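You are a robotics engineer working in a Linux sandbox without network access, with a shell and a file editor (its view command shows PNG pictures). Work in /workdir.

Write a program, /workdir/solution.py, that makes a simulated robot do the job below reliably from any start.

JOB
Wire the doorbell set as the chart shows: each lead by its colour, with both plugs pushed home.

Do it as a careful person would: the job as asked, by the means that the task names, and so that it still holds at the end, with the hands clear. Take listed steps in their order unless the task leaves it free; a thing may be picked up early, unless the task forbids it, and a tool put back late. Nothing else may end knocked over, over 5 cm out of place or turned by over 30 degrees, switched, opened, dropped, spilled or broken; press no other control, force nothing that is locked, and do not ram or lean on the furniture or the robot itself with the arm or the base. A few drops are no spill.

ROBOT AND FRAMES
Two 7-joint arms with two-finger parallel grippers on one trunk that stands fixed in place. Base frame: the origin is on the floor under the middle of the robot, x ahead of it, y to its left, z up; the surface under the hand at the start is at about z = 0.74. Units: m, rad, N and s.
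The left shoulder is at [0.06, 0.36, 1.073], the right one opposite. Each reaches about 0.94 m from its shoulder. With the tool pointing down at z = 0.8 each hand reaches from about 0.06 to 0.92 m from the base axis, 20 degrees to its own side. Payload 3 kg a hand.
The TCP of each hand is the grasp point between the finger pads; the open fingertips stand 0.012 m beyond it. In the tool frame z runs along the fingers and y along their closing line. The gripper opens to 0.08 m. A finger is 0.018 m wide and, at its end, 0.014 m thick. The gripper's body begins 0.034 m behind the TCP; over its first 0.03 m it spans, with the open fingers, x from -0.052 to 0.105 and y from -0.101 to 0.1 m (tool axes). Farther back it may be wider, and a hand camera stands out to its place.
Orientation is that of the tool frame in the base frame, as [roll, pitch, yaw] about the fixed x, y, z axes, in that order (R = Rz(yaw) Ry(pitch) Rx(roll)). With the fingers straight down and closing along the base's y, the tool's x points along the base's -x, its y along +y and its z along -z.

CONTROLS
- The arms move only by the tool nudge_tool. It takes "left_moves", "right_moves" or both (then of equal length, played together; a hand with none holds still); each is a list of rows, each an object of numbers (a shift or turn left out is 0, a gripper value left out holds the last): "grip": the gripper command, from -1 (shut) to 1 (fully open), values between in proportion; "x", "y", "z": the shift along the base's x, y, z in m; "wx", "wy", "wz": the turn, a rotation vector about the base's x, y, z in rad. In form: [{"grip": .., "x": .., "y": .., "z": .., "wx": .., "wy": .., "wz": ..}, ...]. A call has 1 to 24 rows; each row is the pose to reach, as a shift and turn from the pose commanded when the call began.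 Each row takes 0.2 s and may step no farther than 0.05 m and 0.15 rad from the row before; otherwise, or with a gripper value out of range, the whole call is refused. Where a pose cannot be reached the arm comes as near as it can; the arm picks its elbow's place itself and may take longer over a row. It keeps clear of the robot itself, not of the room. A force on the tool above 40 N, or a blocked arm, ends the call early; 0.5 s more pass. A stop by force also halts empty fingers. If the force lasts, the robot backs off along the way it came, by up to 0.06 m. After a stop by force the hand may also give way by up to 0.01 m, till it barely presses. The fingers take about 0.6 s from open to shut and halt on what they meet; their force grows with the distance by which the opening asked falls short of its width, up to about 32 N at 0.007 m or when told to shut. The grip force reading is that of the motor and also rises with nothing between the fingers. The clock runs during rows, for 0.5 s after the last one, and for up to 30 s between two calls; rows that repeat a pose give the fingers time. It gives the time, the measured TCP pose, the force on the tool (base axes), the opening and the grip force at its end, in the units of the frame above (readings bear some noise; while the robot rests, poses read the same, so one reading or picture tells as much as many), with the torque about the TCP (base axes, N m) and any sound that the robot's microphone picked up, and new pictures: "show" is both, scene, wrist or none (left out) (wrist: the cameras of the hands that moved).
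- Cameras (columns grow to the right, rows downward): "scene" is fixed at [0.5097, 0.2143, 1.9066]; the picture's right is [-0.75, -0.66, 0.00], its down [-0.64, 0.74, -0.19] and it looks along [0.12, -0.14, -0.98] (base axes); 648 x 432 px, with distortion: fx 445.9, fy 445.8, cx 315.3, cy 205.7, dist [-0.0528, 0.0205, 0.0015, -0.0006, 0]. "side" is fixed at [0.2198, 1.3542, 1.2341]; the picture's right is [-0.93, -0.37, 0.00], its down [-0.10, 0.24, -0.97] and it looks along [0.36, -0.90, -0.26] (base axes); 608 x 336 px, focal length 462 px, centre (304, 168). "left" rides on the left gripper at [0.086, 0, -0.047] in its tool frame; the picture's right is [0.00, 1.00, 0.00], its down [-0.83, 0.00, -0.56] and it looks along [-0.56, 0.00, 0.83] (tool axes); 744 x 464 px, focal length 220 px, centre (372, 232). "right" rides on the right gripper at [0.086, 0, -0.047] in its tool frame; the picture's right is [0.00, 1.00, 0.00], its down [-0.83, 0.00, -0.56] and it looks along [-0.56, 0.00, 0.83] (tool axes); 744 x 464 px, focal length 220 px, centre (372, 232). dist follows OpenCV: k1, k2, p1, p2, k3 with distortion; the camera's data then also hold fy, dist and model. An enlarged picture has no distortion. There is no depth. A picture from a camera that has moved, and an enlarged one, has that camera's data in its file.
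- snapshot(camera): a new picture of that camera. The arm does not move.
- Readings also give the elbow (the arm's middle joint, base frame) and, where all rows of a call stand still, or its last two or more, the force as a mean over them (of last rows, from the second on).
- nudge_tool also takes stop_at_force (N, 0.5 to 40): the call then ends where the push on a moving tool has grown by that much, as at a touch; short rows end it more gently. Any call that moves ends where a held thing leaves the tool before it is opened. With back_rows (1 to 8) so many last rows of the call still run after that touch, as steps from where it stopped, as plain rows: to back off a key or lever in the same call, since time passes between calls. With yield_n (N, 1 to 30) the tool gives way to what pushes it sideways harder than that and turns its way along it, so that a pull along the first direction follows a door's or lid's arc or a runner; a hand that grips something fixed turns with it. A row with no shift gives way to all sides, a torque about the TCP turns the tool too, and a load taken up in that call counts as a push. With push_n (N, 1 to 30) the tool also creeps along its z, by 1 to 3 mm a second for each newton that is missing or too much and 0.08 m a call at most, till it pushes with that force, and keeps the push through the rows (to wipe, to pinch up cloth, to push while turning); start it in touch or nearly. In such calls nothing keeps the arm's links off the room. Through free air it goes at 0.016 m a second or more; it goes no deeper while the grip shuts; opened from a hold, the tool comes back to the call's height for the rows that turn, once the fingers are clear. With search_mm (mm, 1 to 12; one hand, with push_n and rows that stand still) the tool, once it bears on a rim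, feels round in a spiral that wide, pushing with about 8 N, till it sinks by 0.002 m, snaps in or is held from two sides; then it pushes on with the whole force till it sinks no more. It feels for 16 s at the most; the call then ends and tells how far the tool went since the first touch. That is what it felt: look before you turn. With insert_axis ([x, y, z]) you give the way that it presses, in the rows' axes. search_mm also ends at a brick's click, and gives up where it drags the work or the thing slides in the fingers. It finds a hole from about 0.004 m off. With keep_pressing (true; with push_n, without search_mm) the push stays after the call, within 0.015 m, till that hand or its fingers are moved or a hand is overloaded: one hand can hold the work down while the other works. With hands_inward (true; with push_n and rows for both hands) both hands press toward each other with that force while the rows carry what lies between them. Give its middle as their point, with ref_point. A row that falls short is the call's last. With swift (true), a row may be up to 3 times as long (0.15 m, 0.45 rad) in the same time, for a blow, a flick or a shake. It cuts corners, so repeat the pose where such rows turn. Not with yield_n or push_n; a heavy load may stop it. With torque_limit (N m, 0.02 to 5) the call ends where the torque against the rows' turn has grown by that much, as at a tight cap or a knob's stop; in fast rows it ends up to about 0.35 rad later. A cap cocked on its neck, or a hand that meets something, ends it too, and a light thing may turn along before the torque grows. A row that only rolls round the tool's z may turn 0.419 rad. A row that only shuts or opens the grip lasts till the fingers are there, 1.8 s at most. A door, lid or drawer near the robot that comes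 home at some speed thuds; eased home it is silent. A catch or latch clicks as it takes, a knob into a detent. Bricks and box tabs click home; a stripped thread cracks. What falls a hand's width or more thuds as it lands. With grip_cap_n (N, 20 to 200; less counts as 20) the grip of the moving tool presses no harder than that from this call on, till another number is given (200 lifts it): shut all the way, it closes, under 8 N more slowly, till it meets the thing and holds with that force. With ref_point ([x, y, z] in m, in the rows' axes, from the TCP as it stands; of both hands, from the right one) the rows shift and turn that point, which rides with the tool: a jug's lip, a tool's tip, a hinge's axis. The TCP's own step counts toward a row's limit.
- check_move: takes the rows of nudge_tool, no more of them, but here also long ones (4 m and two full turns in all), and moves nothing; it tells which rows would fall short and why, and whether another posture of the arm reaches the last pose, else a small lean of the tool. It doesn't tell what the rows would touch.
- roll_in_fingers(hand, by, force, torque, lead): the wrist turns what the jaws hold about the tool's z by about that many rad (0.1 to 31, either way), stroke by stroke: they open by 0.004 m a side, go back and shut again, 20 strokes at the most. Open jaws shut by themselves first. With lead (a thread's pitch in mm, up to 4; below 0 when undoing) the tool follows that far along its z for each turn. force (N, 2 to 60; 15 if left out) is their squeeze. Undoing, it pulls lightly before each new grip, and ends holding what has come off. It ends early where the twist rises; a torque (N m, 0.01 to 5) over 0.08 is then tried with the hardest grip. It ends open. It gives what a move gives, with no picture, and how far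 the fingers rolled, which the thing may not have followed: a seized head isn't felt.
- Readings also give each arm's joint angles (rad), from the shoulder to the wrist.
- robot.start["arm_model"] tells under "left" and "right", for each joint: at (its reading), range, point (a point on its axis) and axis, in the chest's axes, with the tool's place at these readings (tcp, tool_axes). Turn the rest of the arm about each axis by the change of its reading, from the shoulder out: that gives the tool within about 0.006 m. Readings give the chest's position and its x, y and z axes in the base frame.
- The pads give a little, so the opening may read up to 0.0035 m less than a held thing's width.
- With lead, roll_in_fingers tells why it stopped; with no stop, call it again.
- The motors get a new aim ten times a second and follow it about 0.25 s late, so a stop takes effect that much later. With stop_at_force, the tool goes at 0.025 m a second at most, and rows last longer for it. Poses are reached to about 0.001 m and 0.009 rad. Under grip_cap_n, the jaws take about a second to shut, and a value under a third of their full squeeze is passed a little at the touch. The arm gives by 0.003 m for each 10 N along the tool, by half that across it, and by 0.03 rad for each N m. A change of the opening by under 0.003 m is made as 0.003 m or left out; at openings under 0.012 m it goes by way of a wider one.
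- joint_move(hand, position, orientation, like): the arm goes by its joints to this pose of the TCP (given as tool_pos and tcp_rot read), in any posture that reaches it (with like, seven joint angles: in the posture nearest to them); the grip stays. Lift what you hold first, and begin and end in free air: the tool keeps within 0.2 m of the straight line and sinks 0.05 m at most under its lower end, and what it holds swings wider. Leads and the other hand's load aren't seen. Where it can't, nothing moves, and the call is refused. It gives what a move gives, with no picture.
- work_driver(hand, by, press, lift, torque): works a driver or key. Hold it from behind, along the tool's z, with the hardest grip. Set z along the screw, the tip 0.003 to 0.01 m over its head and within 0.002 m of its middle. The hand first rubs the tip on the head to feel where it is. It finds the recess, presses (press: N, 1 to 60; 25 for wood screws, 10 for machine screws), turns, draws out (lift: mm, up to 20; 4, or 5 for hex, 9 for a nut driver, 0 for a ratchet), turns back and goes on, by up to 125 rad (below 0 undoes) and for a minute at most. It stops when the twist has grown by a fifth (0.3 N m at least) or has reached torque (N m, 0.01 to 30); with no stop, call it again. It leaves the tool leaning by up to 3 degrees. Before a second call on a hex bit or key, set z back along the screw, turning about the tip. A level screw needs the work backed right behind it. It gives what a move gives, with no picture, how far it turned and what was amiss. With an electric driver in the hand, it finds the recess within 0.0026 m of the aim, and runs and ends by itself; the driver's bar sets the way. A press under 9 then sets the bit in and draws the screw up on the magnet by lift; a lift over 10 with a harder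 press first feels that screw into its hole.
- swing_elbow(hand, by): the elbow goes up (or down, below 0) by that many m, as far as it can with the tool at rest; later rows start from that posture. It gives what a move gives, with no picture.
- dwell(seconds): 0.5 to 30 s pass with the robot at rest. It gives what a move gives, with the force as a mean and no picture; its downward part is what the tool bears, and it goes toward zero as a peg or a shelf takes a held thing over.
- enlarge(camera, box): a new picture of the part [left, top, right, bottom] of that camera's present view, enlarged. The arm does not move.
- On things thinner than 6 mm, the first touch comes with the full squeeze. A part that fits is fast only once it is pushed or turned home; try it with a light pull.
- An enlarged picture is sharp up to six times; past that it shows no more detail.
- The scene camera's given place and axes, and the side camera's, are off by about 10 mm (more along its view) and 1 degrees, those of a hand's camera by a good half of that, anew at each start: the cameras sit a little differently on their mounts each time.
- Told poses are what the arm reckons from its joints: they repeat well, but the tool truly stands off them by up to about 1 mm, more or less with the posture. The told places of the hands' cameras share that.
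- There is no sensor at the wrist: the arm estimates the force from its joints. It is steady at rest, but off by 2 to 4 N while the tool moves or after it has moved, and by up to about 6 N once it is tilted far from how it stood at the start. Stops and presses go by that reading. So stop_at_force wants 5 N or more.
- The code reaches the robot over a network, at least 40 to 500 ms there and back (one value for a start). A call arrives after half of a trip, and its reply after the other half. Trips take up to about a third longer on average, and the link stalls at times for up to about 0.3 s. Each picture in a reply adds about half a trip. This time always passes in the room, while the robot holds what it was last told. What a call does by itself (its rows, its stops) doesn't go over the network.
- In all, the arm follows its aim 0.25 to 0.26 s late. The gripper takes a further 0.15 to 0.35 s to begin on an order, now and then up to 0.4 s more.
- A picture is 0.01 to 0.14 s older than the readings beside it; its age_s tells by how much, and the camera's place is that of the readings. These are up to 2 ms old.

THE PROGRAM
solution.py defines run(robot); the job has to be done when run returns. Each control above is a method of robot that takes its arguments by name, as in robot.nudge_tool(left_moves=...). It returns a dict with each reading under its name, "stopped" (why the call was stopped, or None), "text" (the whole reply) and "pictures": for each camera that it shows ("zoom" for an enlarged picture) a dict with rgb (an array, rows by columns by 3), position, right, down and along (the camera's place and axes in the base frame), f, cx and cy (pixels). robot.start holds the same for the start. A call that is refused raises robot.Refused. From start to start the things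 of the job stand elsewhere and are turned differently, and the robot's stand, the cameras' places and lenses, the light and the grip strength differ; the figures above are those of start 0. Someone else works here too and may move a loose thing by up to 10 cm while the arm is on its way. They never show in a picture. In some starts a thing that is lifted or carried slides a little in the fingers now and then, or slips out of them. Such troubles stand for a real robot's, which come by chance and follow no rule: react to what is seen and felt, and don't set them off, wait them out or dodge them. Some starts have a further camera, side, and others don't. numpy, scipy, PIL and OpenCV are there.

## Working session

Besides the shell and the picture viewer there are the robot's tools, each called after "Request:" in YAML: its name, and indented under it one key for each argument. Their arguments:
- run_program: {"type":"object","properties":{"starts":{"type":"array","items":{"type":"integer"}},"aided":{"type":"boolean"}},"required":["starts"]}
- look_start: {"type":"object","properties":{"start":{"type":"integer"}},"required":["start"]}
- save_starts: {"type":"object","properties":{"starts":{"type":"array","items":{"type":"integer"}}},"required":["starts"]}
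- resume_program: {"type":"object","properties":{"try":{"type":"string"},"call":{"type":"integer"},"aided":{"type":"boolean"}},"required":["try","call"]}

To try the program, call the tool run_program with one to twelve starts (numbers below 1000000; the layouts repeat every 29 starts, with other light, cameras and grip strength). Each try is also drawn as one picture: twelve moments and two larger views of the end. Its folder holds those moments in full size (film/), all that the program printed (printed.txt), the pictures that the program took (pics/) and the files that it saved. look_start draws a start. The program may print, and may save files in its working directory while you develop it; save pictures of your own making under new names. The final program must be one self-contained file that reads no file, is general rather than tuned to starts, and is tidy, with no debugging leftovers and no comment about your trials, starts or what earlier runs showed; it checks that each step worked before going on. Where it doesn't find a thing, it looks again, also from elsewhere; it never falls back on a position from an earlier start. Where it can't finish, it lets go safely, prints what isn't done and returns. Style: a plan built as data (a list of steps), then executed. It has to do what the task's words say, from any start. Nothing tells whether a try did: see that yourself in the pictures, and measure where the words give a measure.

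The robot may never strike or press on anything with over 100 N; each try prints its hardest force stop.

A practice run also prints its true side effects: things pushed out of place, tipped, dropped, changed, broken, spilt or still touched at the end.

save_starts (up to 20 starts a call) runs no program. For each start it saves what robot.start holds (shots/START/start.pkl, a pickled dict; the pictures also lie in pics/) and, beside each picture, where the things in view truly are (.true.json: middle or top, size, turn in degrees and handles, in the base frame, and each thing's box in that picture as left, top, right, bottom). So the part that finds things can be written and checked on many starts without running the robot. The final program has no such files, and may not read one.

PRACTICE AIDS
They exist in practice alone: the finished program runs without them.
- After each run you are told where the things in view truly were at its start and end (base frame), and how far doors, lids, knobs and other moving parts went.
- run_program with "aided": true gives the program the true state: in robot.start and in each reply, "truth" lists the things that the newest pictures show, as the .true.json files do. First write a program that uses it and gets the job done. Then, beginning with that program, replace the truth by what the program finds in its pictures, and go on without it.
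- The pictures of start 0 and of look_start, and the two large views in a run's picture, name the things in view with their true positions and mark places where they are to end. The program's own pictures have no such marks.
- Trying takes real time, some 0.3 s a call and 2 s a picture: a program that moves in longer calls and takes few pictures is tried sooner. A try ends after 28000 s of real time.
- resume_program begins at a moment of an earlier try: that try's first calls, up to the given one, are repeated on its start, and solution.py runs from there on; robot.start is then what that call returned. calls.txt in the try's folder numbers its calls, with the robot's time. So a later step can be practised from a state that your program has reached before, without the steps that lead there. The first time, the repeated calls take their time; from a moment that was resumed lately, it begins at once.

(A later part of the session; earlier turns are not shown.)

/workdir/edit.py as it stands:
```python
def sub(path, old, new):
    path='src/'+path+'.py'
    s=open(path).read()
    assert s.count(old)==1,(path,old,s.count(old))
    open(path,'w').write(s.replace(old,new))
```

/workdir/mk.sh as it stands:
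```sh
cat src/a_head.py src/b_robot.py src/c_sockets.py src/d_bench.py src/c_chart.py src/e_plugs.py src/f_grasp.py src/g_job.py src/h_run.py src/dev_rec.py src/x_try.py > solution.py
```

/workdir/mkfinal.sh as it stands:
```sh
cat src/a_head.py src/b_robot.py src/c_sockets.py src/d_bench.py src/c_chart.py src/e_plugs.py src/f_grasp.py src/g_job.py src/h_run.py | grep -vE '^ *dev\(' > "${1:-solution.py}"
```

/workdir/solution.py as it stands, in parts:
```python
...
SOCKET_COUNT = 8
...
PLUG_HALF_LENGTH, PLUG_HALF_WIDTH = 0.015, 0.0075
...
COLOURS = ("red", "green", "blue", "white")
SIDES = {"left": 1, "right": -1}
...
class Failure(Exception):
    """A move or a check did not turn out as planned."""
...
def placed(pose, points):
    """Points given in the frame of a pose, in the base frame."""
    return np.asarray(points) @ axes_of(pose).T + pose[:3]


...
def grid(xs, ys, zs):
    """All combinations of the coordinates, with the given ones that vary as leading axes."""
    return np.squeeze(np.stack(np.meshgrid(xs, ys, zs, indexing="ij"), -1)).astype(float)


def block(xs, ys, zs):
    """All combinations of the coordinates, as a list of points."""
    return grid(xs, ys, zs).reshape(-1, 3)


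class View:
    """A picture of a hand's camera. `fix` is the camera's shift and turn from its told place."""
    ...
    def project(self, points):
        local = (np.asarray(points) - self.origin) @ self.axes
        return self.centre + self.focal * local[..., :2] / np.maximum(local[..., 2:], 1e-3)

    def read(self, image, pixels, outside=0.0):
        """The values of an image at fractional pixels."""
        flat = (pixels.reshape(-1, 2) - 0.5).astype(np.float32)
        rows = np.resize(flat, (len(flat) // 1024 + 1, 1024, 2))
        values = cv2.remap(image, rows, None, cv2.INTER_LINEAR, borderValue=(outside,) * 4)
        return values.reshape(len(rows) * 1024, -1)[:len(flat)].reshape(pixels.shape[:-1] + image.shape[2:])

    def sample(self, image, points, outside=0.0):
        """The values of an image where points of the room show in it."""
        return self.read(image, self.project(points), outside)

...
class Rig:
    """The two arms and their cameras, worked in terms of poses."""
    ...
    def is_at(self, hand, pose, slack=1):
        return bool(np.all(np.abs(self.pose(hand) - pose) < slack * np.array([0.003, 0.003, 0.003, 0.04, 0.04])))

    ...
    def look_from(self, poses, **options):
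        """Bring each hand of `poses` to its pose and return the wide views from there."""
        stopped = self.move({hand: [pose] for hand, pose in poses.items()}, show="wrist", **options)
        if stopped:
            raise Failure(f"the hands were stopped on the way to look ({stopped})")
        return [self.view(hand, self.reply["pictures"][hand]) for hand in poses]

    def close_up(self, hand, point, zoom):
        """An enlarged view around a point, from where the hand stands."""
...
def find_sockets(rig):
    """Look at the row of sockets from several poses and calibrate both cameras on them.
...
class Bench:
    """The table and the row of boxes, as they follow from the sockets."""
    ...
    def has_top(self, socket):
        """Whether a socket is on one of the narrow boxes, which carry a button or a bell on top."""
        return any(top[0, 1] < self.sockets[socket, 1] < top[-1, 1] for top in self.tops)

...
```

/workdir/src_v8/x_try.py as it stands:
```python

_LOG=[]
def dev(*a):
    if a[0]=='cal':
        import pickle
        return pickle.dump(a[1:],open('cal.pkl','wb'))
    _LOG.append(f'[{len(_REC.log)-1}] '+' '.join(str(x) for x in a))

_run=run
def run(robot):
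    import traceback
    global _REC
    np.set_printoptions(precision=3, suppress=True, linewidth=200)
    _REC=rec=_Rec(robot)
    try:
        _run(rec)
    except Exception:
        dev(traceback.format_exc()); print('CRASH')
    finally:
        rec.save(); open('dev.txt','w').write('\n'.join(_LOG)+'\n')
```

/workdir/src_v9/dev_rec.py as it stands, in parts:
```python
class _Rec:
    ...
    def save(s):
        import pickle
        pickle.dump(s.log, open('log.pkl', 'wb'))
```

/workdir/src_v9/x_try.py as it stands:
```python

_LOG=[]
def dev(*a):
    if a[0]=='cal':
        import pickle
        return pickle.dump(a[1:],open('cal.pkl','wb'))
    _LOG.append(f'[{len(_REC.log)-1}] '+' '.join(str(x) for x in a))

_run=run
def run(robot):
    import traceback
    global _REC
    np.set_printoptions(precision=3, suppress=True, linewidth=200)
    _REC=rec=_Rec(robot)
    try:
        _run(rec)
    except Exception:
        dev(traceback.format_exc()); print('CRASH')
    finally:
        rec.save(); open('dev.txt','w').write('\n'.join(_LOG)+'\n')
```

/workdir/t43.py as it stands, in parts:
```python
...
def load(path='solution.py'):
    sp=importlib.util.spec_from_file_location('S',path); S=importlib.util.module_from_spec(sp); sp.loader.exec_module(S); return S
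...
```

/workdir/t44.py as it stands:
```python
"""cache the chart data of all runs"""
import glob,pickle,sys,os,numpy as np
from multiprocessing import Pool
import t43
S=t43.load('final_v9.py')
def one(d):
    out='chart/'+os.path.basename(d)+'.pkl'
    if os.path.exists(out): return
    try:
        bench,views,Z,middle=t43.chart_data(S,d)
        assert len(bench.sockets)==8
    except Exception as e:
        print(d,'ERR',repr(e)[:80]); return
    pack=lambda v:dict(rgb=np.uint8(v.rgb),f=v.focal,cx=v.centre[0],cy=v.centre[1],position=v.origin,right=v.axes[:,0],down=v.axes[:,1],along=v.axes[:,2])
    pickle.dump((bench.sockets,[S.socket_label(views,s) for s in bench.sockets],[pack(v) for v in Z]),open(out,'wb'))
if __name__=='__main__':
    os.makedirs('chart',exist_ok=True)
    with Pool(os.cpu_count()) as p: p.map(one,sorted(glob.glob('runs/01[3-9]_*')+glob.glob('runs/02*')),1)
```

View /workdir/view/a.png

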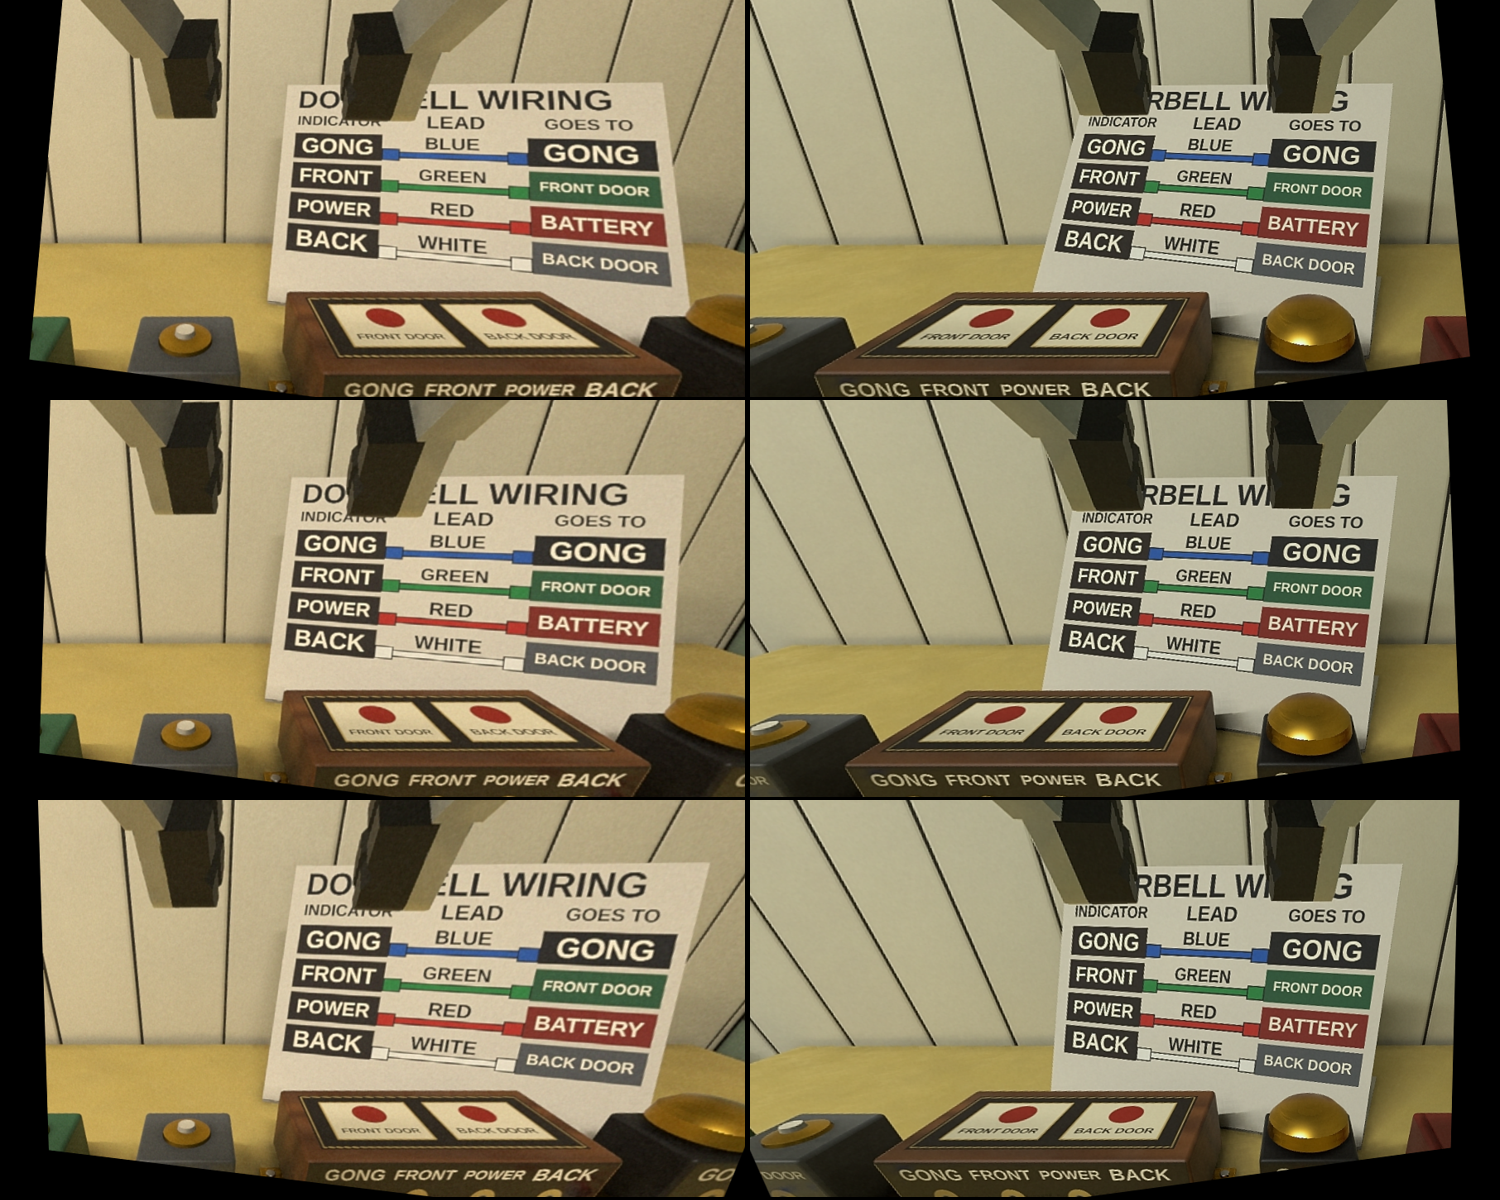

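```bash
cd /workdir && cat > src/c_chart.py <<'E'
# ---------------------------------------------------------------- reading the chart

def front_view(view, pose, ys, zs):
    """What a view shows of the plane across a pose's x, as a picture that reads from left to right."""
    return view.sample(view.rgb, placed(pose, grid(0, ys[::-1], zs[::-1])).transpose(1, 0, 2))


def name_plates(picture):
    """The dark plates in a picture of the chart at 1 mm a pixel, each as its left and right end and its word."""
    grey = picture.mean(2)
    dark = grey < 0.65 * ndimage.maximum_filter(cv2.GaussianBlur(grey, (0, 0), 2), 61)
    solid = ndimage.binary_fill_holes(ndimage.binary_opening(dark, np.ones((3, 3))))
    solid = np.uint8(ndimage.binary_opening(solid, np.ones((23, 5))))
    frame, plates = np.float32([(-4, -4), (132, -4), (132, 36), (-4, 36)]), []
    for contour in cv2.findContours(solid, cv2.RETR_EXTERNAL, cv2.CHAIN_APPROX_NONE)[0]:
        points = np.float32(contour[:, 0])
        corners = points[np.argmax(points @ [[-1, 1, 1, -1], [-2, -2, 2, 2]], axis=0)]
        width, height = np.linalg.norm(corners[[1, 3]] - corners[0], axis=1)
        if 60 < width < 220 and 1.9 * height < width < 5.5 * height:
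            plate = cv2.warpPerspective(grey, cv2.getPerspectiveTransform(corners, frame), (128, 32))
            left, top, across, down = cv2.boundingRect(np.uint8(plate >= np.percentile(plate, (20, 97)).mean()))
            word = plate[max(top - 2, 0):top + down + 2, max(left - 2, 0):left + across + 2]
            plates.append(((corners[:2] + corners[:1:-1]) / 2, word))
    return plates


def socket_label(views, socket):
    """The writing over a socket, at 0.7 mm a pixel, from the view that shows it largest."""
    patch = socket + block(0, (-0.03, 0.03), (0.015, 0.035))[[0, 1, 3, 2]]

    def size(view):
        pixels = view.project(patch)
        return cv2.contourArea(np.float32(pixels)) * np.all(np.abs(pixels - view.centre) < view.centre)

    ys, zs = np.arange(-0.038, 0.038, 0.0007), np.arange(0.012, 0.037, 0.0007)
    return front_view(max(views, key=size), np.append(socket, (0, 0)), ys, zs).mean(2)


def resemblance(word, label):
    """How well a word, in any size, matches a label; up to 1."""
    sizes = itertools.product(range(60, 108, 3), range(12, 28, 3))
    words = (cv2.resize(word, size, interpolation=cv2.INTER_AREA) for size in sizes)
    return max(cv2.matchTemplate(label, sized, cv2.TM_CCOEFF_NORMED).max() for sized in words)


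def socket_named(word, labels):
    """The socket whose label the word clearly matches, or None."""
    *_, (second, _), (best, socket) = sorted((resemblance(word, label), socket) for socket, label in labels.items())
    dev('match', socket, round(best, 2), round(best - second, 2))
    return socket if best > max(0.65, second + 0.12) else None


def line_colour(picture, start, end):
    """The colour of the line that the chart draws between two plates."""
    columns, rows = np.int32(np.linspace(start, end, 40)[14:26, None] + block(0, np.arange(-4, 16), 0)[:, :2]).T
    logs = np.log(picture[rows.clip(0, len(picture) - 1), columns] + 3)
    logs = np.median(logs, axis=1) - np.percentile(logs, 70, axis=(0, 1))
    return COLOURS[np.argmax([*(logs - logs.mean(1, keepdims=True)).max(0), 0.2])]


def chart_rows(picture, indicator_labels, other_labels):
    """The rows that are plain in a picture of the chart, each as a colour and its two sockets."""
    for (left, left_word), (right, right_word) in itertools.permutations(name_plates(picture), 2):
        gap, drop = right[0] - left[1]
        width, fall = left[1] - left[0] + right[1] - right[0]
        if 0.4 * width < gap < width and abs(drop - gap * fall / width) < 12:
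            sockets = socket_named(left_word, indicator_labels), socket_named(right_word, other_labels)
            if None not in sockets:
                yield line_colour(picture, left[1], right[0]), sockets


def agreed_wiring(rows):
    """The two sockets of each colour, if the rows that were read bear each other out; otherwise None."""
    tally = collections.Counter(rows).most_common()
    wiring, counts = dict(row for row, _ in tally[:len(COLOURS)]), [count for _, count in tally] + [0]
    complete = len(set(itertools.chain(*wiring.values()))) == SOCKET_COUNT
    return wiring if complete and counts[len(COLOURS) - 1] >= counts[len(COLOURS)] + 2 else None


def read_chart(rig, bench, views):
    """Look at the chart until each row has been read alike at least twice. Returns the two sockets of each colour."""
    labels, rows = ({}, {}), []
    for socket, centre in enumerate(bench.sockets):
        labels[bench.has_top(socket)][socket] = socket_label(views, centre)
    chart = np.array([bench.face_x + 0.235, bench.middle_y, bench.table_z + 0.135, 0, -CHART_LEAN])
    for x, y, z, pitch in ((-0.13, 0.19, 0.26, 0.65), (-0.08, 0.17, 0.24, 0.8), (-0.16, 0.24, 0.3, 0.7),
                           (-0.05, 0.2, 0.28, 0.6), (-0.14, 0.17, 0.2, 0.85)):
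        rig.look_from({hand: (bench.face_x + x, bench.middle_y + side * y, bench.table_z + z, -0.2 * side, pitch)
                       for hand, side in SIDES.items()})
        for hand in SIDES:
            view = rig.close_up(hand, chart[:3], 2.0)
            picture = front_view(view, chart, np.arange(-0.5, 0.5, 0.001), np.arange(-0.24, 0.2, 0.001))
            rows += chart_rows(picture, *labels)
        dev('rows', rows)
        wiring = agreed_wiring(rows)
        if wiring:
            return wiring
    raise Failure("the chart could not be read")


E
python3 - <<'E'
from edit import sub
sub('a_head','import contextlib\n','import collections\nimport contextlib\n')
sub('a_head','from scipy.optimize import least_squares, linear_sum_assignment','from scipy.optimize import least_squares')
sub('a_head','PLUG_HALF_LENGTH, PLUG_HALF_WIDTH = ','CHART_LEAN = 0.55\nPLUG_HALF_LENGTH, PLUG_HALF_WIDTH = ')
E
grep -n "linear_sum\|upright(" src/*.py; sh mk.sh
cat > t46.py <<'E'
"""the chart reader on all cached starts"""
import glob,pickle,sys,os,numpy as np,collections
from multiprocessing import Pool
import t43
S=t43.load('solution.py')
GOOD={('blue',(5,1)),('green',(4,7)),('red',(3,0)),('white',(2,6))}
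def picture(b,p):
    chart=np.array([b.face_x+0.235,b.middle_y,b.table_z+0.135,0,-S.CHART_LEAN])
    return S.front_view(S.View(p,np.zeros(6)),chart,np.arange(-0.5,0.5,0.001),np.arange(-0.24,0.2,0.001))
def one(f):
    so,L,Z=pickle.load(open(f,'rb')); b=S.Bench(so); labels=({},{})
    for s in range(8): labels[b.has_top(s)][s]=L[s]
    M=[]; S.dev=lambda *a:M.append(a[1:]); out=[]
    for p in Z:
        P=picture(b,p); rows=list(S.chart_rows(P,*labels)); out.append((len(S.name_plates(P)),rows))
    return f,out,M
if __name__=='__main__':
    with Pool(2) as p: R=p.map(one,sorted(glob.glob('chart/'+(sys.argv[1] if len(sys.argv)>1 else '')+'*.pkl')))
    C=collections.Counter(); M=[]
    for f,out,m in R:
        M+=m
        for i,(n,rows) in enumerate(out):
            bad=[r for r in rows if r not in GOOD]; C[len(rows)-len(bad),len(bad)]+=1
            if bad or len(rows)<4: print(f[6:-4],i,'plates',n,'missing',[c for c,_ in GOOD-set(rows)],'BAD' if bad else '',bad or '')
    print(C); M=np.array(M,float)
    for s in range(8): print(s,np.percentile(M[M[:,0]==s,1],(0,2,10,50)).round(2),np.percentile(M[M[:,0]==s,2],(0,2,10,50)).round(2))
E
OMP_NUM_THREADS=1 python3 t46.py | tail -50
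```

```text
013_start49 0 plates 8 missing ['blue']  
016_start187 0 plates 7 missing ['blue', 'white']  
016_start187 1 plates 8 missing ['white']  
017_start187 0 plates 7 missing ['blue', 'white']  
017_start187 1 plates 8 missing ['white']  
017_start213 0 plates 7 missing ['blue']  
018_start223 0 plates 8 missing ['blue']  
018_start228 0 plates 7 missing ['blue']  
018_start228 2 plates 6 missing ['blue']  
019_start244 0 plates 7 missing ['blue']  
019_start244 1 plates 6 missing ['blue']  
019_start244 2 plates 7 missing ['blue']  
019_start244 3 plates 6 missing ['blue']  
019_start245 0 plates 7 missing ['blue']  
020_start266 2 plates 7 missing ['blue']  
020_start266 3 plates 7 missing ['blue']  
Counter({(4, 0): 99, (3, 0): 14, (2, 0): 2})
0 [0.79 0.83 0.85 0.89] [0.19 0.21 0.28 0.37]
1 [0.79 0.82 0.86 0.91] [0.29 0.32 0.36 0.45]
2 [0.84 0.86 0.9  0.92] [0.3  0.35 0.38 0.44]
3 [0.75 0.75 0.78 0.83] [0.24 0.26 0.28 0.33]
4 [0.77 0.79 0.82 0.88] [0.27 0.28 0.31 0.37]
5 [0.63 0.86 0.87 0.89] [0.05 0.24 0.27 0.31]
6 [0.67 0.69 0.86 0.91] [0.03 0.07 0.23 0.29]
7 [0.78 0.82 0.83 0.88] [0.13 0.16 0.21 0.3 ]
```

```bash
cd /workdir && cat > t47.py <<'E'
import sys,pickle,numpy as np,cv2
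from PIL import Image
import t46
S=t46.S
A=sys.argv[1:]
W=Image.new('RGB',(1400,350*((len(A)+1)//2)))
for j,a in enumerate(A):
    d,k=a.split(':'); so,L,Z=pickle.load(open(f'chart/{d}.pkl','rb')); b=S.Bench(so)
    P=t46.picture(b,Z[int(k)]); Q=np.ascontiguousarray(np.uint8(P)); pl=S.name_plates(P)
    for e,w in pl: cv2.line(Q,tuple(map(int,e[0])),tuple(map(int,e[1])),(255,0,255),1)
    x,y=j%2*700,j//2*350
    W.paste(Image.fromarray(Q).resize((690,303)),(x,y))
    for i,s in enumerate((2,5,6,7)): W.paste(Image.fromarray(np.uint8(L[s]*255/L[s].max())),(x+i*112,y+306))
    for i,(e,w) in enumerate(sorted(pl,key=lambda p:-p[0][0,1])[:2]): W.paste(Image.fromarray(np.uint8(w*255/w.max())).resize((110,w.shape[0])),(x+455+i*115,y+310))
W.save('view/a.png')
E
python3 t47.py 016_start187:0 016_start187:1 013_start49:0 018_start223:0 019_start244:1 018_start228:0
```

```text
(no output)
```

View /workdir/view/a.png

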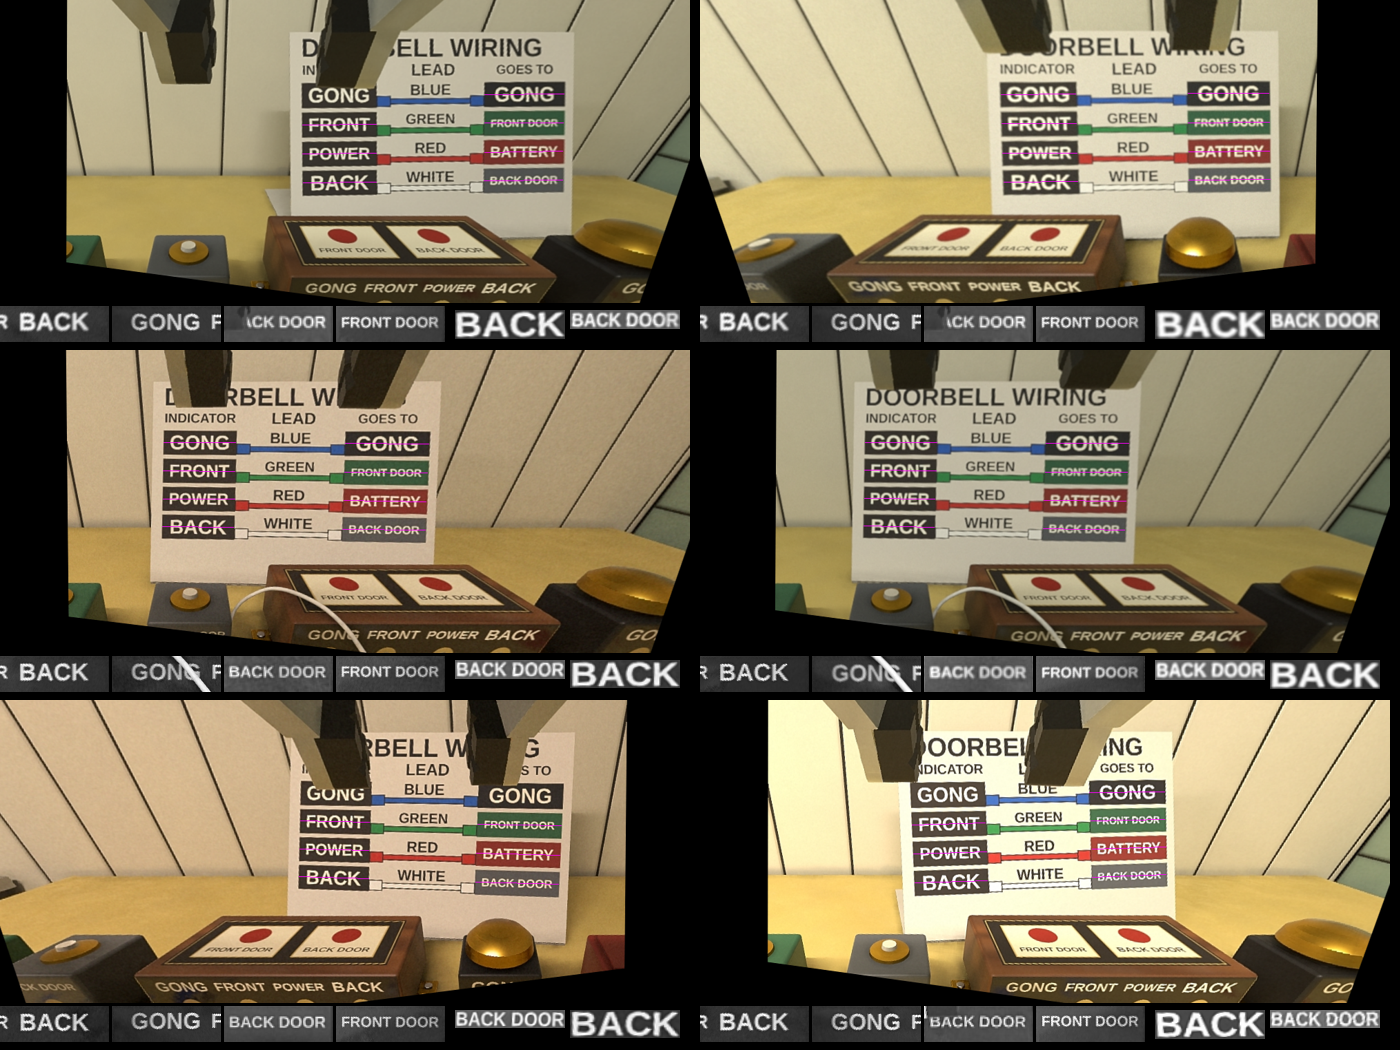

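```bash
cd /workdir && python3 - <<'E'
s=open('src/c_chart.py').read()
a=s.index('def socket_label'); b=s.index('def line_colour'); c=s.index('def chart_rows')
s=s[:a]+'''def socket_labels(views, socket):
    """The writing over a socket, at 0.7 mm a pixel, from the three views that show it largest."""
    patch = socket + block(0, (-0.03, 0.03), (0.015, 0.035))[[0, 1, 3, 2]]

    def size(view):
        pixels = view.project(patch)
        return cv2.contourArea(np.float32(pixels)) * np.all(np.abs(pixels - view.centre) < view.centre)

    ys, zs = np.arange(-0.038, 0.038, 0.0007), np.arange(0.012, 0.037, 0.0007)
    return [front_view(view, np.append(socket, (0, 0)), ys, zs).mean(2) for view in sorted(views, key=size)[-3:]]


def resemblance(word, labels):
    """How well a word, in any size, matches one of the labels; up to 1."""
    sizes = itertools.product(range(60, 108, 3), range(12, 28, 3))
    words = (cv2.resize(word, size, interpolation=cv2.INTER_AREA) for size in sizes)
    return max(cv2.matchTemplate(label, sized, cv2.TM_CCOEFF_NORMED).max() for sized in words for label in labels)


'''+s[b:c]+'''def chart_rows(picture):
    """The rows that show whole in a picture of the chart, each as its colour and its left and right word."""
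    for (left, left_word), (right, right_word) in itertools.permutations(name_plates(picture), 2):
        gap, drop = right[0] - left[1]
        width, fall = left[1] - left[0] + right[1] - right[0]
        if 0.4 * width < gap < width and abs(drop - gap * fall / width) < 12:
            yield line_colour(picture, left[1], right[0]), (left_word, right_word)


def share_out(matches, sockets):
    """The sockets in the order of the colours whose words name them, or None if another order fits nearly as well.

    `matches` tells for each colour how well its words match the label of each socket.
    """
    orders = sorted((sum(match[socket] for match, socket in zip(matches, order)), order)
                    for order in itertools.permutations(sockets))
    (second, _), (best, order) = orders[-2:]
    dev('match', order, round(best / 4, 2), round(best - second, 2))
    return order if best > max(0.65 * len(sockets), second + 0.22) else None


def read_chart(rig, bench, views):
    """Look at the chart until each row has been seen twice and is beyond doubt. Returns the sockets of each colour.

    The chart's left column names the sockets of the wide indicator, and its right column those of the other boxes.
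    """
    labels = [socket_labels(views, socket) for socket in bench.sockets]
    columns = np.array([bench.has_top(socket) for socket in range(SOCKET_COUNT)], int)
    chart = np.array([bench.face_x + 0.235, bench.middle_y, bench.table_z + 0.135, 0, -CHART_LEAN])
    sightings = {colour: [] for colour in COLOURS}
    for x, y, z, pitch in ((-0.13, 0.19, 0.26, 0.78), (-0.08, 0.17, 0.24, 0.9), (-0.16, 0.24, 0.3, 0.7),
                           (-0.05, 0.2, 0.28, 0.6), (-0.14, 0.17, 0.2, 0.9)):
        rig.look_from({hand: (bench.face_x + x, bench.middle_y + side * y, bench.table_z + z, -0.2 * side, pitch)
                       for hand, side in SIDES.items()})
        for hand in SIDES:
            view = rig.close_up(hand, chart[:3], 2.0)
            picture = front_view(view, chart, np.arange(-0.5, 0.5, 0.001), np.arange(-0.24, 0.2, 0.001))
            for colour, words in chart_rows(picture):
                sightings[colour].append([resemblance(words[column], label) for column, label in zip(columns, labels)])
        dev('rows', [len(seen) for seen in sightings.values()])
        if min(map(len, sightings.values())) >= 2:
            matches = [np.median(seen, axis=0) for seen in sightings.values()]
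            orders = [share_out(matches, np.flatnonzero(columns == column).tolist()) for column in (0, 1)]
            if all(orders):
                return dict(zip(COLOURS, zip(*orders)))
    raise Failure("the chart could not be read")


'''
open('src/c_chart.py','w').write(s)
from edit import sub
sub('a_head','import collections\n','')
t=open('t44.py').read().replace("S=t43.load('final_v9.py')","S=t43.load('solution.py')").replace('S.socket_label(','S.socket_labels(')
open('t44.py','w').write(t)
t=open('t46.py').read()
a=t.index('def one(f)')
open('t46.py','w').write(t[:a]+'''def one(f):
    so,L,Z=pickle.load(open(f,'rb')); b=S.Bench(so); col=np.array([b.has_top(s) for s in range(8)],int)
    M=[]; S.dev=lambda *a:M.append(a[1:]); seen={c:[] for c in S.COLOURS}; bad=[]; n=[]
    for p in Z:
        rows=list(S.chart_rows(picture(b,p))); n.append(len(rows))
        for c,w in rows:
            m=np.array([S.resemblance(w[k],l) for k,l in zip(col,L)]); seen[c].append(m)
            got=(c,tuple(int(np.argmax(m*(col==k))) for k in (0,1)))
            if got not in GOOD: bad.append(got)
    if min(map(len,seen.values()))<1: return f,None,M,bad,n
    m=[np.median(s,axis=0) for s in seen.values()]
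    o=[S.share_out(m,np.flatnonzero(col==k).tolist()) for k in (0,1)]
    return f,all(o) and set(zip(S.COLOURS,zip(*o)))==GOOD,M,bad,n
if __name__=='__main__':
    with Pool(2) as p: R=p.map(one,sorted(glob.glob('chart/'+(sys.argv[1] if len(sys.argv)>1 else '')+'*.pkl')))
    print(collections.Counter(r[1] for r in R),collections.Counter(k for r in R for k in r[4]))
    for f,ok,M,bad,n in R:
        if not ok or bad or min(m[2] for m in M)<0.42: print(f[6:-4],ok,n,bad,[(float(m[1]),float(m[2])) for m in M])
    print(np.percentile([m[1:] for r in R for m in r[2]],(0,2,10,50),axis=0).T)
''')
E
sh mk.sh; awk 'length>120' src/c_chart.py; rm -rf chart; export OMP_NUM_THREADS=1; python3 t44.py; time python3 t46.py
```

```text
Counter({True: 96}) Counter({4: 103, 3: 12})
013_start46 True [4] [] [(0.9200000166893005, 0.6399999856948853), (0.949999988079071, 0.3799999952316284)]
015_start140 True [4] [] [(0.9200000166893005, 0.6299999952316284), (0.949999988079071, 0.3700000047683716)]
015_start145 True [4] [] [(0.9100000262260437, 0.6299999952316284), (0.9300000071525574, 0.38999998569488525)]
016_start202 True [4] [] [(0.9100000262260437, 0.6800000071525574), (0.949999988079071, 0.4000000059604645)]
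017_start214 True [4] [] [(0.8999999761581421, 0.6899999976158142), (0.9200000166893005, 0.4099999964237213)]
019_start255 True [4] [] [(0.8999999761581421, 0.6800000071525574), (0.949999988079071, 0.4000000059604645)]
019_start256 True [4] [] [(0.9100000262260437, 0.6100000143051147), (0.949999988079071, 0.3400000035762787)]
020_start272 True [4] [] [(0.9200000166893005, 0.6899999976158142), (0.9300000071525574, 0.36000001430511475)]
[[0.85000002 0.86000001 0.88999999 0.91000003]
 [0.34       0.38819999 0.49100001 0.63999999]]
real	3m8.954s
user	6m7.832s
sys	0m1.640s
```

```bash
cd /workdir && sh mkfinal.sh && cat >> solution.py <<'E'


def run(robot):
    global share_out, chart_rows
    rig = Rig(robot)
    sockets, views = find_sockets(rig)
    so, cr, out = share_out, chart_rows, []
    def share_out(m, s):
        out.append(so(m, s))
    def chart_rows(p):
        rows = list(cr(p)); out.append(len(rows)); return rows
    lf = rig.look_from
    def look(poses, **k):
        v = lf(poses, **k); out.append(['ok' if rig.is_at(h, poses[h], 2) else 'SHORT' for h in poses]); return v
    rig.look_from = look
    try:
        read_chart(rig, Bench(sockets), views)
    except Failure as f:
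        print(f, out)
E
```

```text
(no output)
```

Request:
run_program:
  starts: [266,244,228,265]

```text
start 266: the program ran to its end; ended at 75 s after 21 calls; force stops 0; side effects: none; picture: runs/021_start266/film.png
truly, at the start (base frame, m): green lead middle [0.677, -0.379, 0.744]; green plug middle [0.559, -0.28, 0.747], turned -146.0 degrees; green plug middle [0.598, -0.248, 0.747], turned -147.0 degrees; white lead middle [0.536, 0.014, 0.743]; white plug middle [0.596, -0.128, 0.747], turned -154.0 degrees; white plug middle [0.638, -0.101, 0.747], turned -154.0 degrees; blue lead middle [0.697, 0.138, 0.743]; blue plug middle [0.623, 0.004, 0.747], turned 151.0 degrees; blue plug middle [0.67, -0.013, 0.747], turned -3.0 degrees; red lead middle [0.649, -0.417, 0.744]; red plug middle [0.693, -0.27, 0.747], turned -28.0 degrees; red plug middle [0.738, -0.291, 0.748], turned -83.0 degrees
truly, at the end (base frame, m): green lead middle [0.677, -0.379, 0.744]; green plug middle [0.559, -0.28, 0.747], turned -146.0 degrees; green plug middle [0.598, -0.248, 0.747], turned -147.0 degrees; white lead middle [0.536, 0.014, 0.743]; white plug middle [0.596, -0.128, 0.747], turned -154.0 degrees; white plug middle [0.638, -0.101, 0.747], turned -154.0 degrees; blue lead middle [0.697, 0.138, 0.743]; blue plug middle [0.623, 0.004, 0.747], turned 151.0 degrees; blue plug middle [0.67, -0.013, 0.747], turned -3.0 degrees; red lead middle [0.649, -0.417, 0.744]; red plug middle [0.693, -0.27, 0.747], turned -28.0 degrees; red plug middle [0.738, -0.291, 0.748], turned -83.0 degrees; wiring chart middle [1.031, -0.234, 0.873], turned -105.0 degrees
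the chart could not be read [['ok', 'ok'], 4, 4, (3, 4, 5, 2), (0, 7, 1, 6), ['ok', 'ok'], 4, 4, (3, 4, 5, 2), (0, 7, 1, 6), ['ok', 'ok'], 4, 4, (3, 4, 5, 2), (0, 7, 1, 6), ['ok', 'ok'], 4, 4, (3, 4, 5, 2), (0, 7, 1, 6), ['ok', 'ok'], 4, 3, (3, 4, 5, 2), (0, 7, 1, 6)]

start 244: the program ran to its end; ended at 62 s after 21 calls; force stops 0; side effects: none; picture: runs/021_start244/film.png
truly, at the start (base frame, m): green lead middle [0.548, -0.199, 0.743]; green plug middle [0.602, -0.055, 0.747], turned 143.0 degrees; green plug middle [0.645, -0.08, 0.747], turned -22.0 degrees; white lead middle [0.512, 0.252, 0.742]; white plug middle [0.537, 0.1, 0.747], turned -167.0 degrees; white plug middle [0.584, 0.116, 0.747], turned -167.0 degrees; blue lead middle [0.704, 0.2, 0.743]; blue plug middle [0.687, 0.048, 0.747], turned 174.0 degrees; blue plug middle [0.737, 0.05, 0.747], turned 20.0 degrees; red lead middle [0.611, -0.309, 0.743]; red plug middle [0.666, -0.166, 0.747], turned 143.0 degrees; red plug middle [0.709, -0.191, 0.747], turned 135.0 degrees
truly, at the end (base frame, m): green lead middle [0.548, -0.199, 0.743]; green plug middle [0.602, -0.055, 0.747], turned 143.0 degrees; green plug middle [0.645, -0.08, 0.747], turned -22.0 degrees; white lead middle [0.512, 0.252, 0.742]; white plug middle [0.537, 0.1, 0.747], turned -167.0 degrees; white plug middle [0.584, 0.116, 0.747], turned -167.0 degrees; blue lead middle [0.704, 0.2, 0.743]; blue plug middle [0.687, 0.048, 0.747], turned 174.0 degrees; blue plug middle [0.737, 0.05, 0.747], turned 20.0 degrees; red lead middle [0.611, -0.309, 0.743]; red plug middle [0.666, -0.166, 0.747], turned 143.0 degrees; red plug middle [0.709, -0.191, 0.747], turned 135.0 degrees;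 wiring chart middle [1.044, -0.197, 0.873], turned -94.0 degrees
the chart could not be read [['ok', 'ok'], 4, 4, (3, 4, 5, 2), (0, 7, 1, 6), ['ok', 'ok'], 4, 4, (3, 4, 5, 2), (0, 7, 1, 6), ['ok', 'ok'], 4, 4, (3, 4, 5, 2), (0, 7, 1, 6), ['ok', 'ok'], 4, 4, (3, 4, 5, 2), (0, 7, 1, 6), ['ok', 'ok'], 4, 3, (3, 4, 5, 2), (0, 7, 1, 6)]

start 228: the program ran to its end; ended at 72 s after 21 calls; force stops 0; side effects: none; picture: runs/021_start228/film.png
truly, at the start (base frame, m): green lead middle [0.532, -0.051, 0.743]; green plug middle [0.48, 0.094, 0.747], turned -177.0 degrees; green plug middle [0.529, 0.102, 0.747], turned 24.0 degrees; white lead middle [0.458, 0.392, 0.743]; white plug middle [0.436, 0.24, 0.747], turned 174.0 degrees; white plug middle [0.486, 0.241, 0.747], turned 20.0 degrees; blue lead middle [0.6, 0.218, 0.743]; blue plug middle [0.574, 0.067, 0.747], turned 170.0 degrees; blue plug middle [0.624, 0.067, 0.747], turned 16.0 degrees; red lead middle [0.617, -0.214, 0.743]; red plug middle [0.553, -0.082, 0.747], turned -159.0 degrees; red plug middle [0.599, -0.058, 0.747], turned -163.0 degrees
truly, at the end (base frame, m): green lead middle [0.532, -0.051, 0.743]; green plug middle [0.48, 0.094, 0.747], turned -177.0 degrees; green plug middle [0.529, 0.102, 0.747], turned 24.0 degrees; white lead middle [0.458, 0.392, 0.743]; white plug middle [0.436, 0.24, 0.747], turned 174.0 degrees; white plug middle [0.486, 0.241, 0.747], turned 20.0 degrees; blue lead middle [0.6, 0.218, 0.743]; blue plug middle [0.574, 0.067, 0.747], turned 170.0 degrees; blue plug middle [0.624, 0.067, 0.747], turned 16.0 degrees; red lead middle [0.617, -0.214, 0.743]; red plug middle [0.553, -0.082, 0.747], turned -159.0 degrees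; red plug middle [0.599, -0.058, 0.747], turned -163.0 degrees; wiring chart middle [0.947, 0.071, 0.873], turned -85.0 degrees
the chart could not be read [['ok', 'ok'], 4, 4, (3, 4, 5, 2), (0, 7, 1, 6), ['ok', 'ok'], 4, 4, (3, 4, 5, 2), (0, 7, 1, 6), ['ok', 'ok'], 4, 4, (3, 4, 5, 2), (0, 7, 1, 6), ['ok', 'ok'], 4, 4, (3, 4, 5, 2), (0, 7, 1, 6), ['ok', 'ok'], 4, 4, (3, 4, 5, 2), (0, 7, 1, 6)]

start 265: the program ran to its end; ended at 62 s after 21 calls; force stops 0; side effects: none; picture: runs/021_start265/film.png
truly, at the start (base frame, m): green lead middle [0.531, -0.464, 0.744]; green plug middle [0.507, -0.311, 0.747], turned 51.0 degrees; green plug middle [0.573, -0.315, 0.747], turned 8.0 degrees; white lead middle [0.475, 0.129, 0.743]; white plug middle [0.441, -0.021, 0.747], turned 170.0 degrees; white plug middle [0.491, -0.024, 0.747], turned 16.0 degrees; blue lead middle [0.634, 0.033, 0.743]; blue plug middle [0.584, -0.105, 0.747], turned 152.0 degrees; blue plug middle [0.63, -0.124, 0.747], turned -14.0 degrees; red lead middle [0.569, -0.349, 0.743]; red plug middle [0.505, -0.215, 0.747], turned 16.0 degrees; red plug middle [0.552, -0.193, 0.747], turned -171.0 degrees; wiring chart middle [0.914, -0.009, 0.873], turned -90.0 degrees
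truly, at the end (base frame, m): green lead middle [0.531, -0.464, 0.744]; green plug middle [0.507, -0.311, 0.747], turned 51.0 degrees; green plug middle [0.573, -0.315, 0.747], turned 8.0 degrees; white lead middle [0.475, 0.129, 0.743]; white plug middle [0.441, -0.021, 0.747], turned 170.0 degrees; white plug middle [0.491, -0.024, 0.747], turned 16.0 degrees; blue lead middle [0.634, 0.033, 0.743]; blue plug middle [0.584, -0.105, 0.747], turned 152.0 degrees; blue plug middle [0.63, -0.124, 0.747], turned -14.0 degrees; red lead middle [0.569, -0.349, 0.743]; red plug middle [0.505, -0.215, 0.747], turned 16.0 degrees; red plug middle [0.552, -0.193, 0.747], turned -171.0 degrees; wiring chart middle [0.914, -0.009, 0.873], turned -90.0 degrees
the chart could not be read [['ok', 'ok'], 4, 4, (3, 4, 5, 2), (0, 7, 1, 6), ['ok', 'ok'], 3, 4, (3, 4, 5, 2), (0, 7, 1, 6), ['ok', 'ok'], 4, 4, (3, 4, 5, 2), (0, 7, 1, 6), ['ok', 'ok'], 4, 4, (3, 4, 5, 2), (0, 7, 1, 6), ['ok', 'ok'], 4, 4, (3, 4, 5, 2), (0, 7, 1, 6)]
```

```bash
cd /workdir && rm -rf src_v10 && cp -r src src_v10 && sh mkfinal.sh && cp solution.py final_v10.py && python3 - <<'E'
import ast,re,collections
s=open('solution.py').read(); t=ast.parse(s)
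words=collections.Counter(re.findall(r'[A-Za-z_]\w*',s))
defs=[n.name for n in ast.walk(t) if isinstance(n,(ast.FunctionDef,ast.ClassDef))]+[a.asname or a.name for n in ast.walk(t) if isinstance(n,(ast.Import,ast.ImportFrom)) for a in n.names]+[x.id for n in t.body if isinstance(n,ast.Assign) for x in ast.walk(n.targets[0]) if isinstance(x,ast.Name)]
print('unused',[d for d in defs if words[d]<2],'runs',defs.count('run'),'long',sum(len(l)>120 for l in s.splitlines()),'dev' ,len(re.findall(r'dev\(|pickle|open\(|truth',s)))
E
cat runs/01[3-79]_*/dev.txt | grep wiring | cut -d' ' -f2- | sort | uniq -c
```

```text
unused ['run'] runs 1 long 0 dev 0
     72 wiring {'blue': (5, 1), 'green': (4, 7), 'red': (3, 0), 'white': (2, 6)}
```

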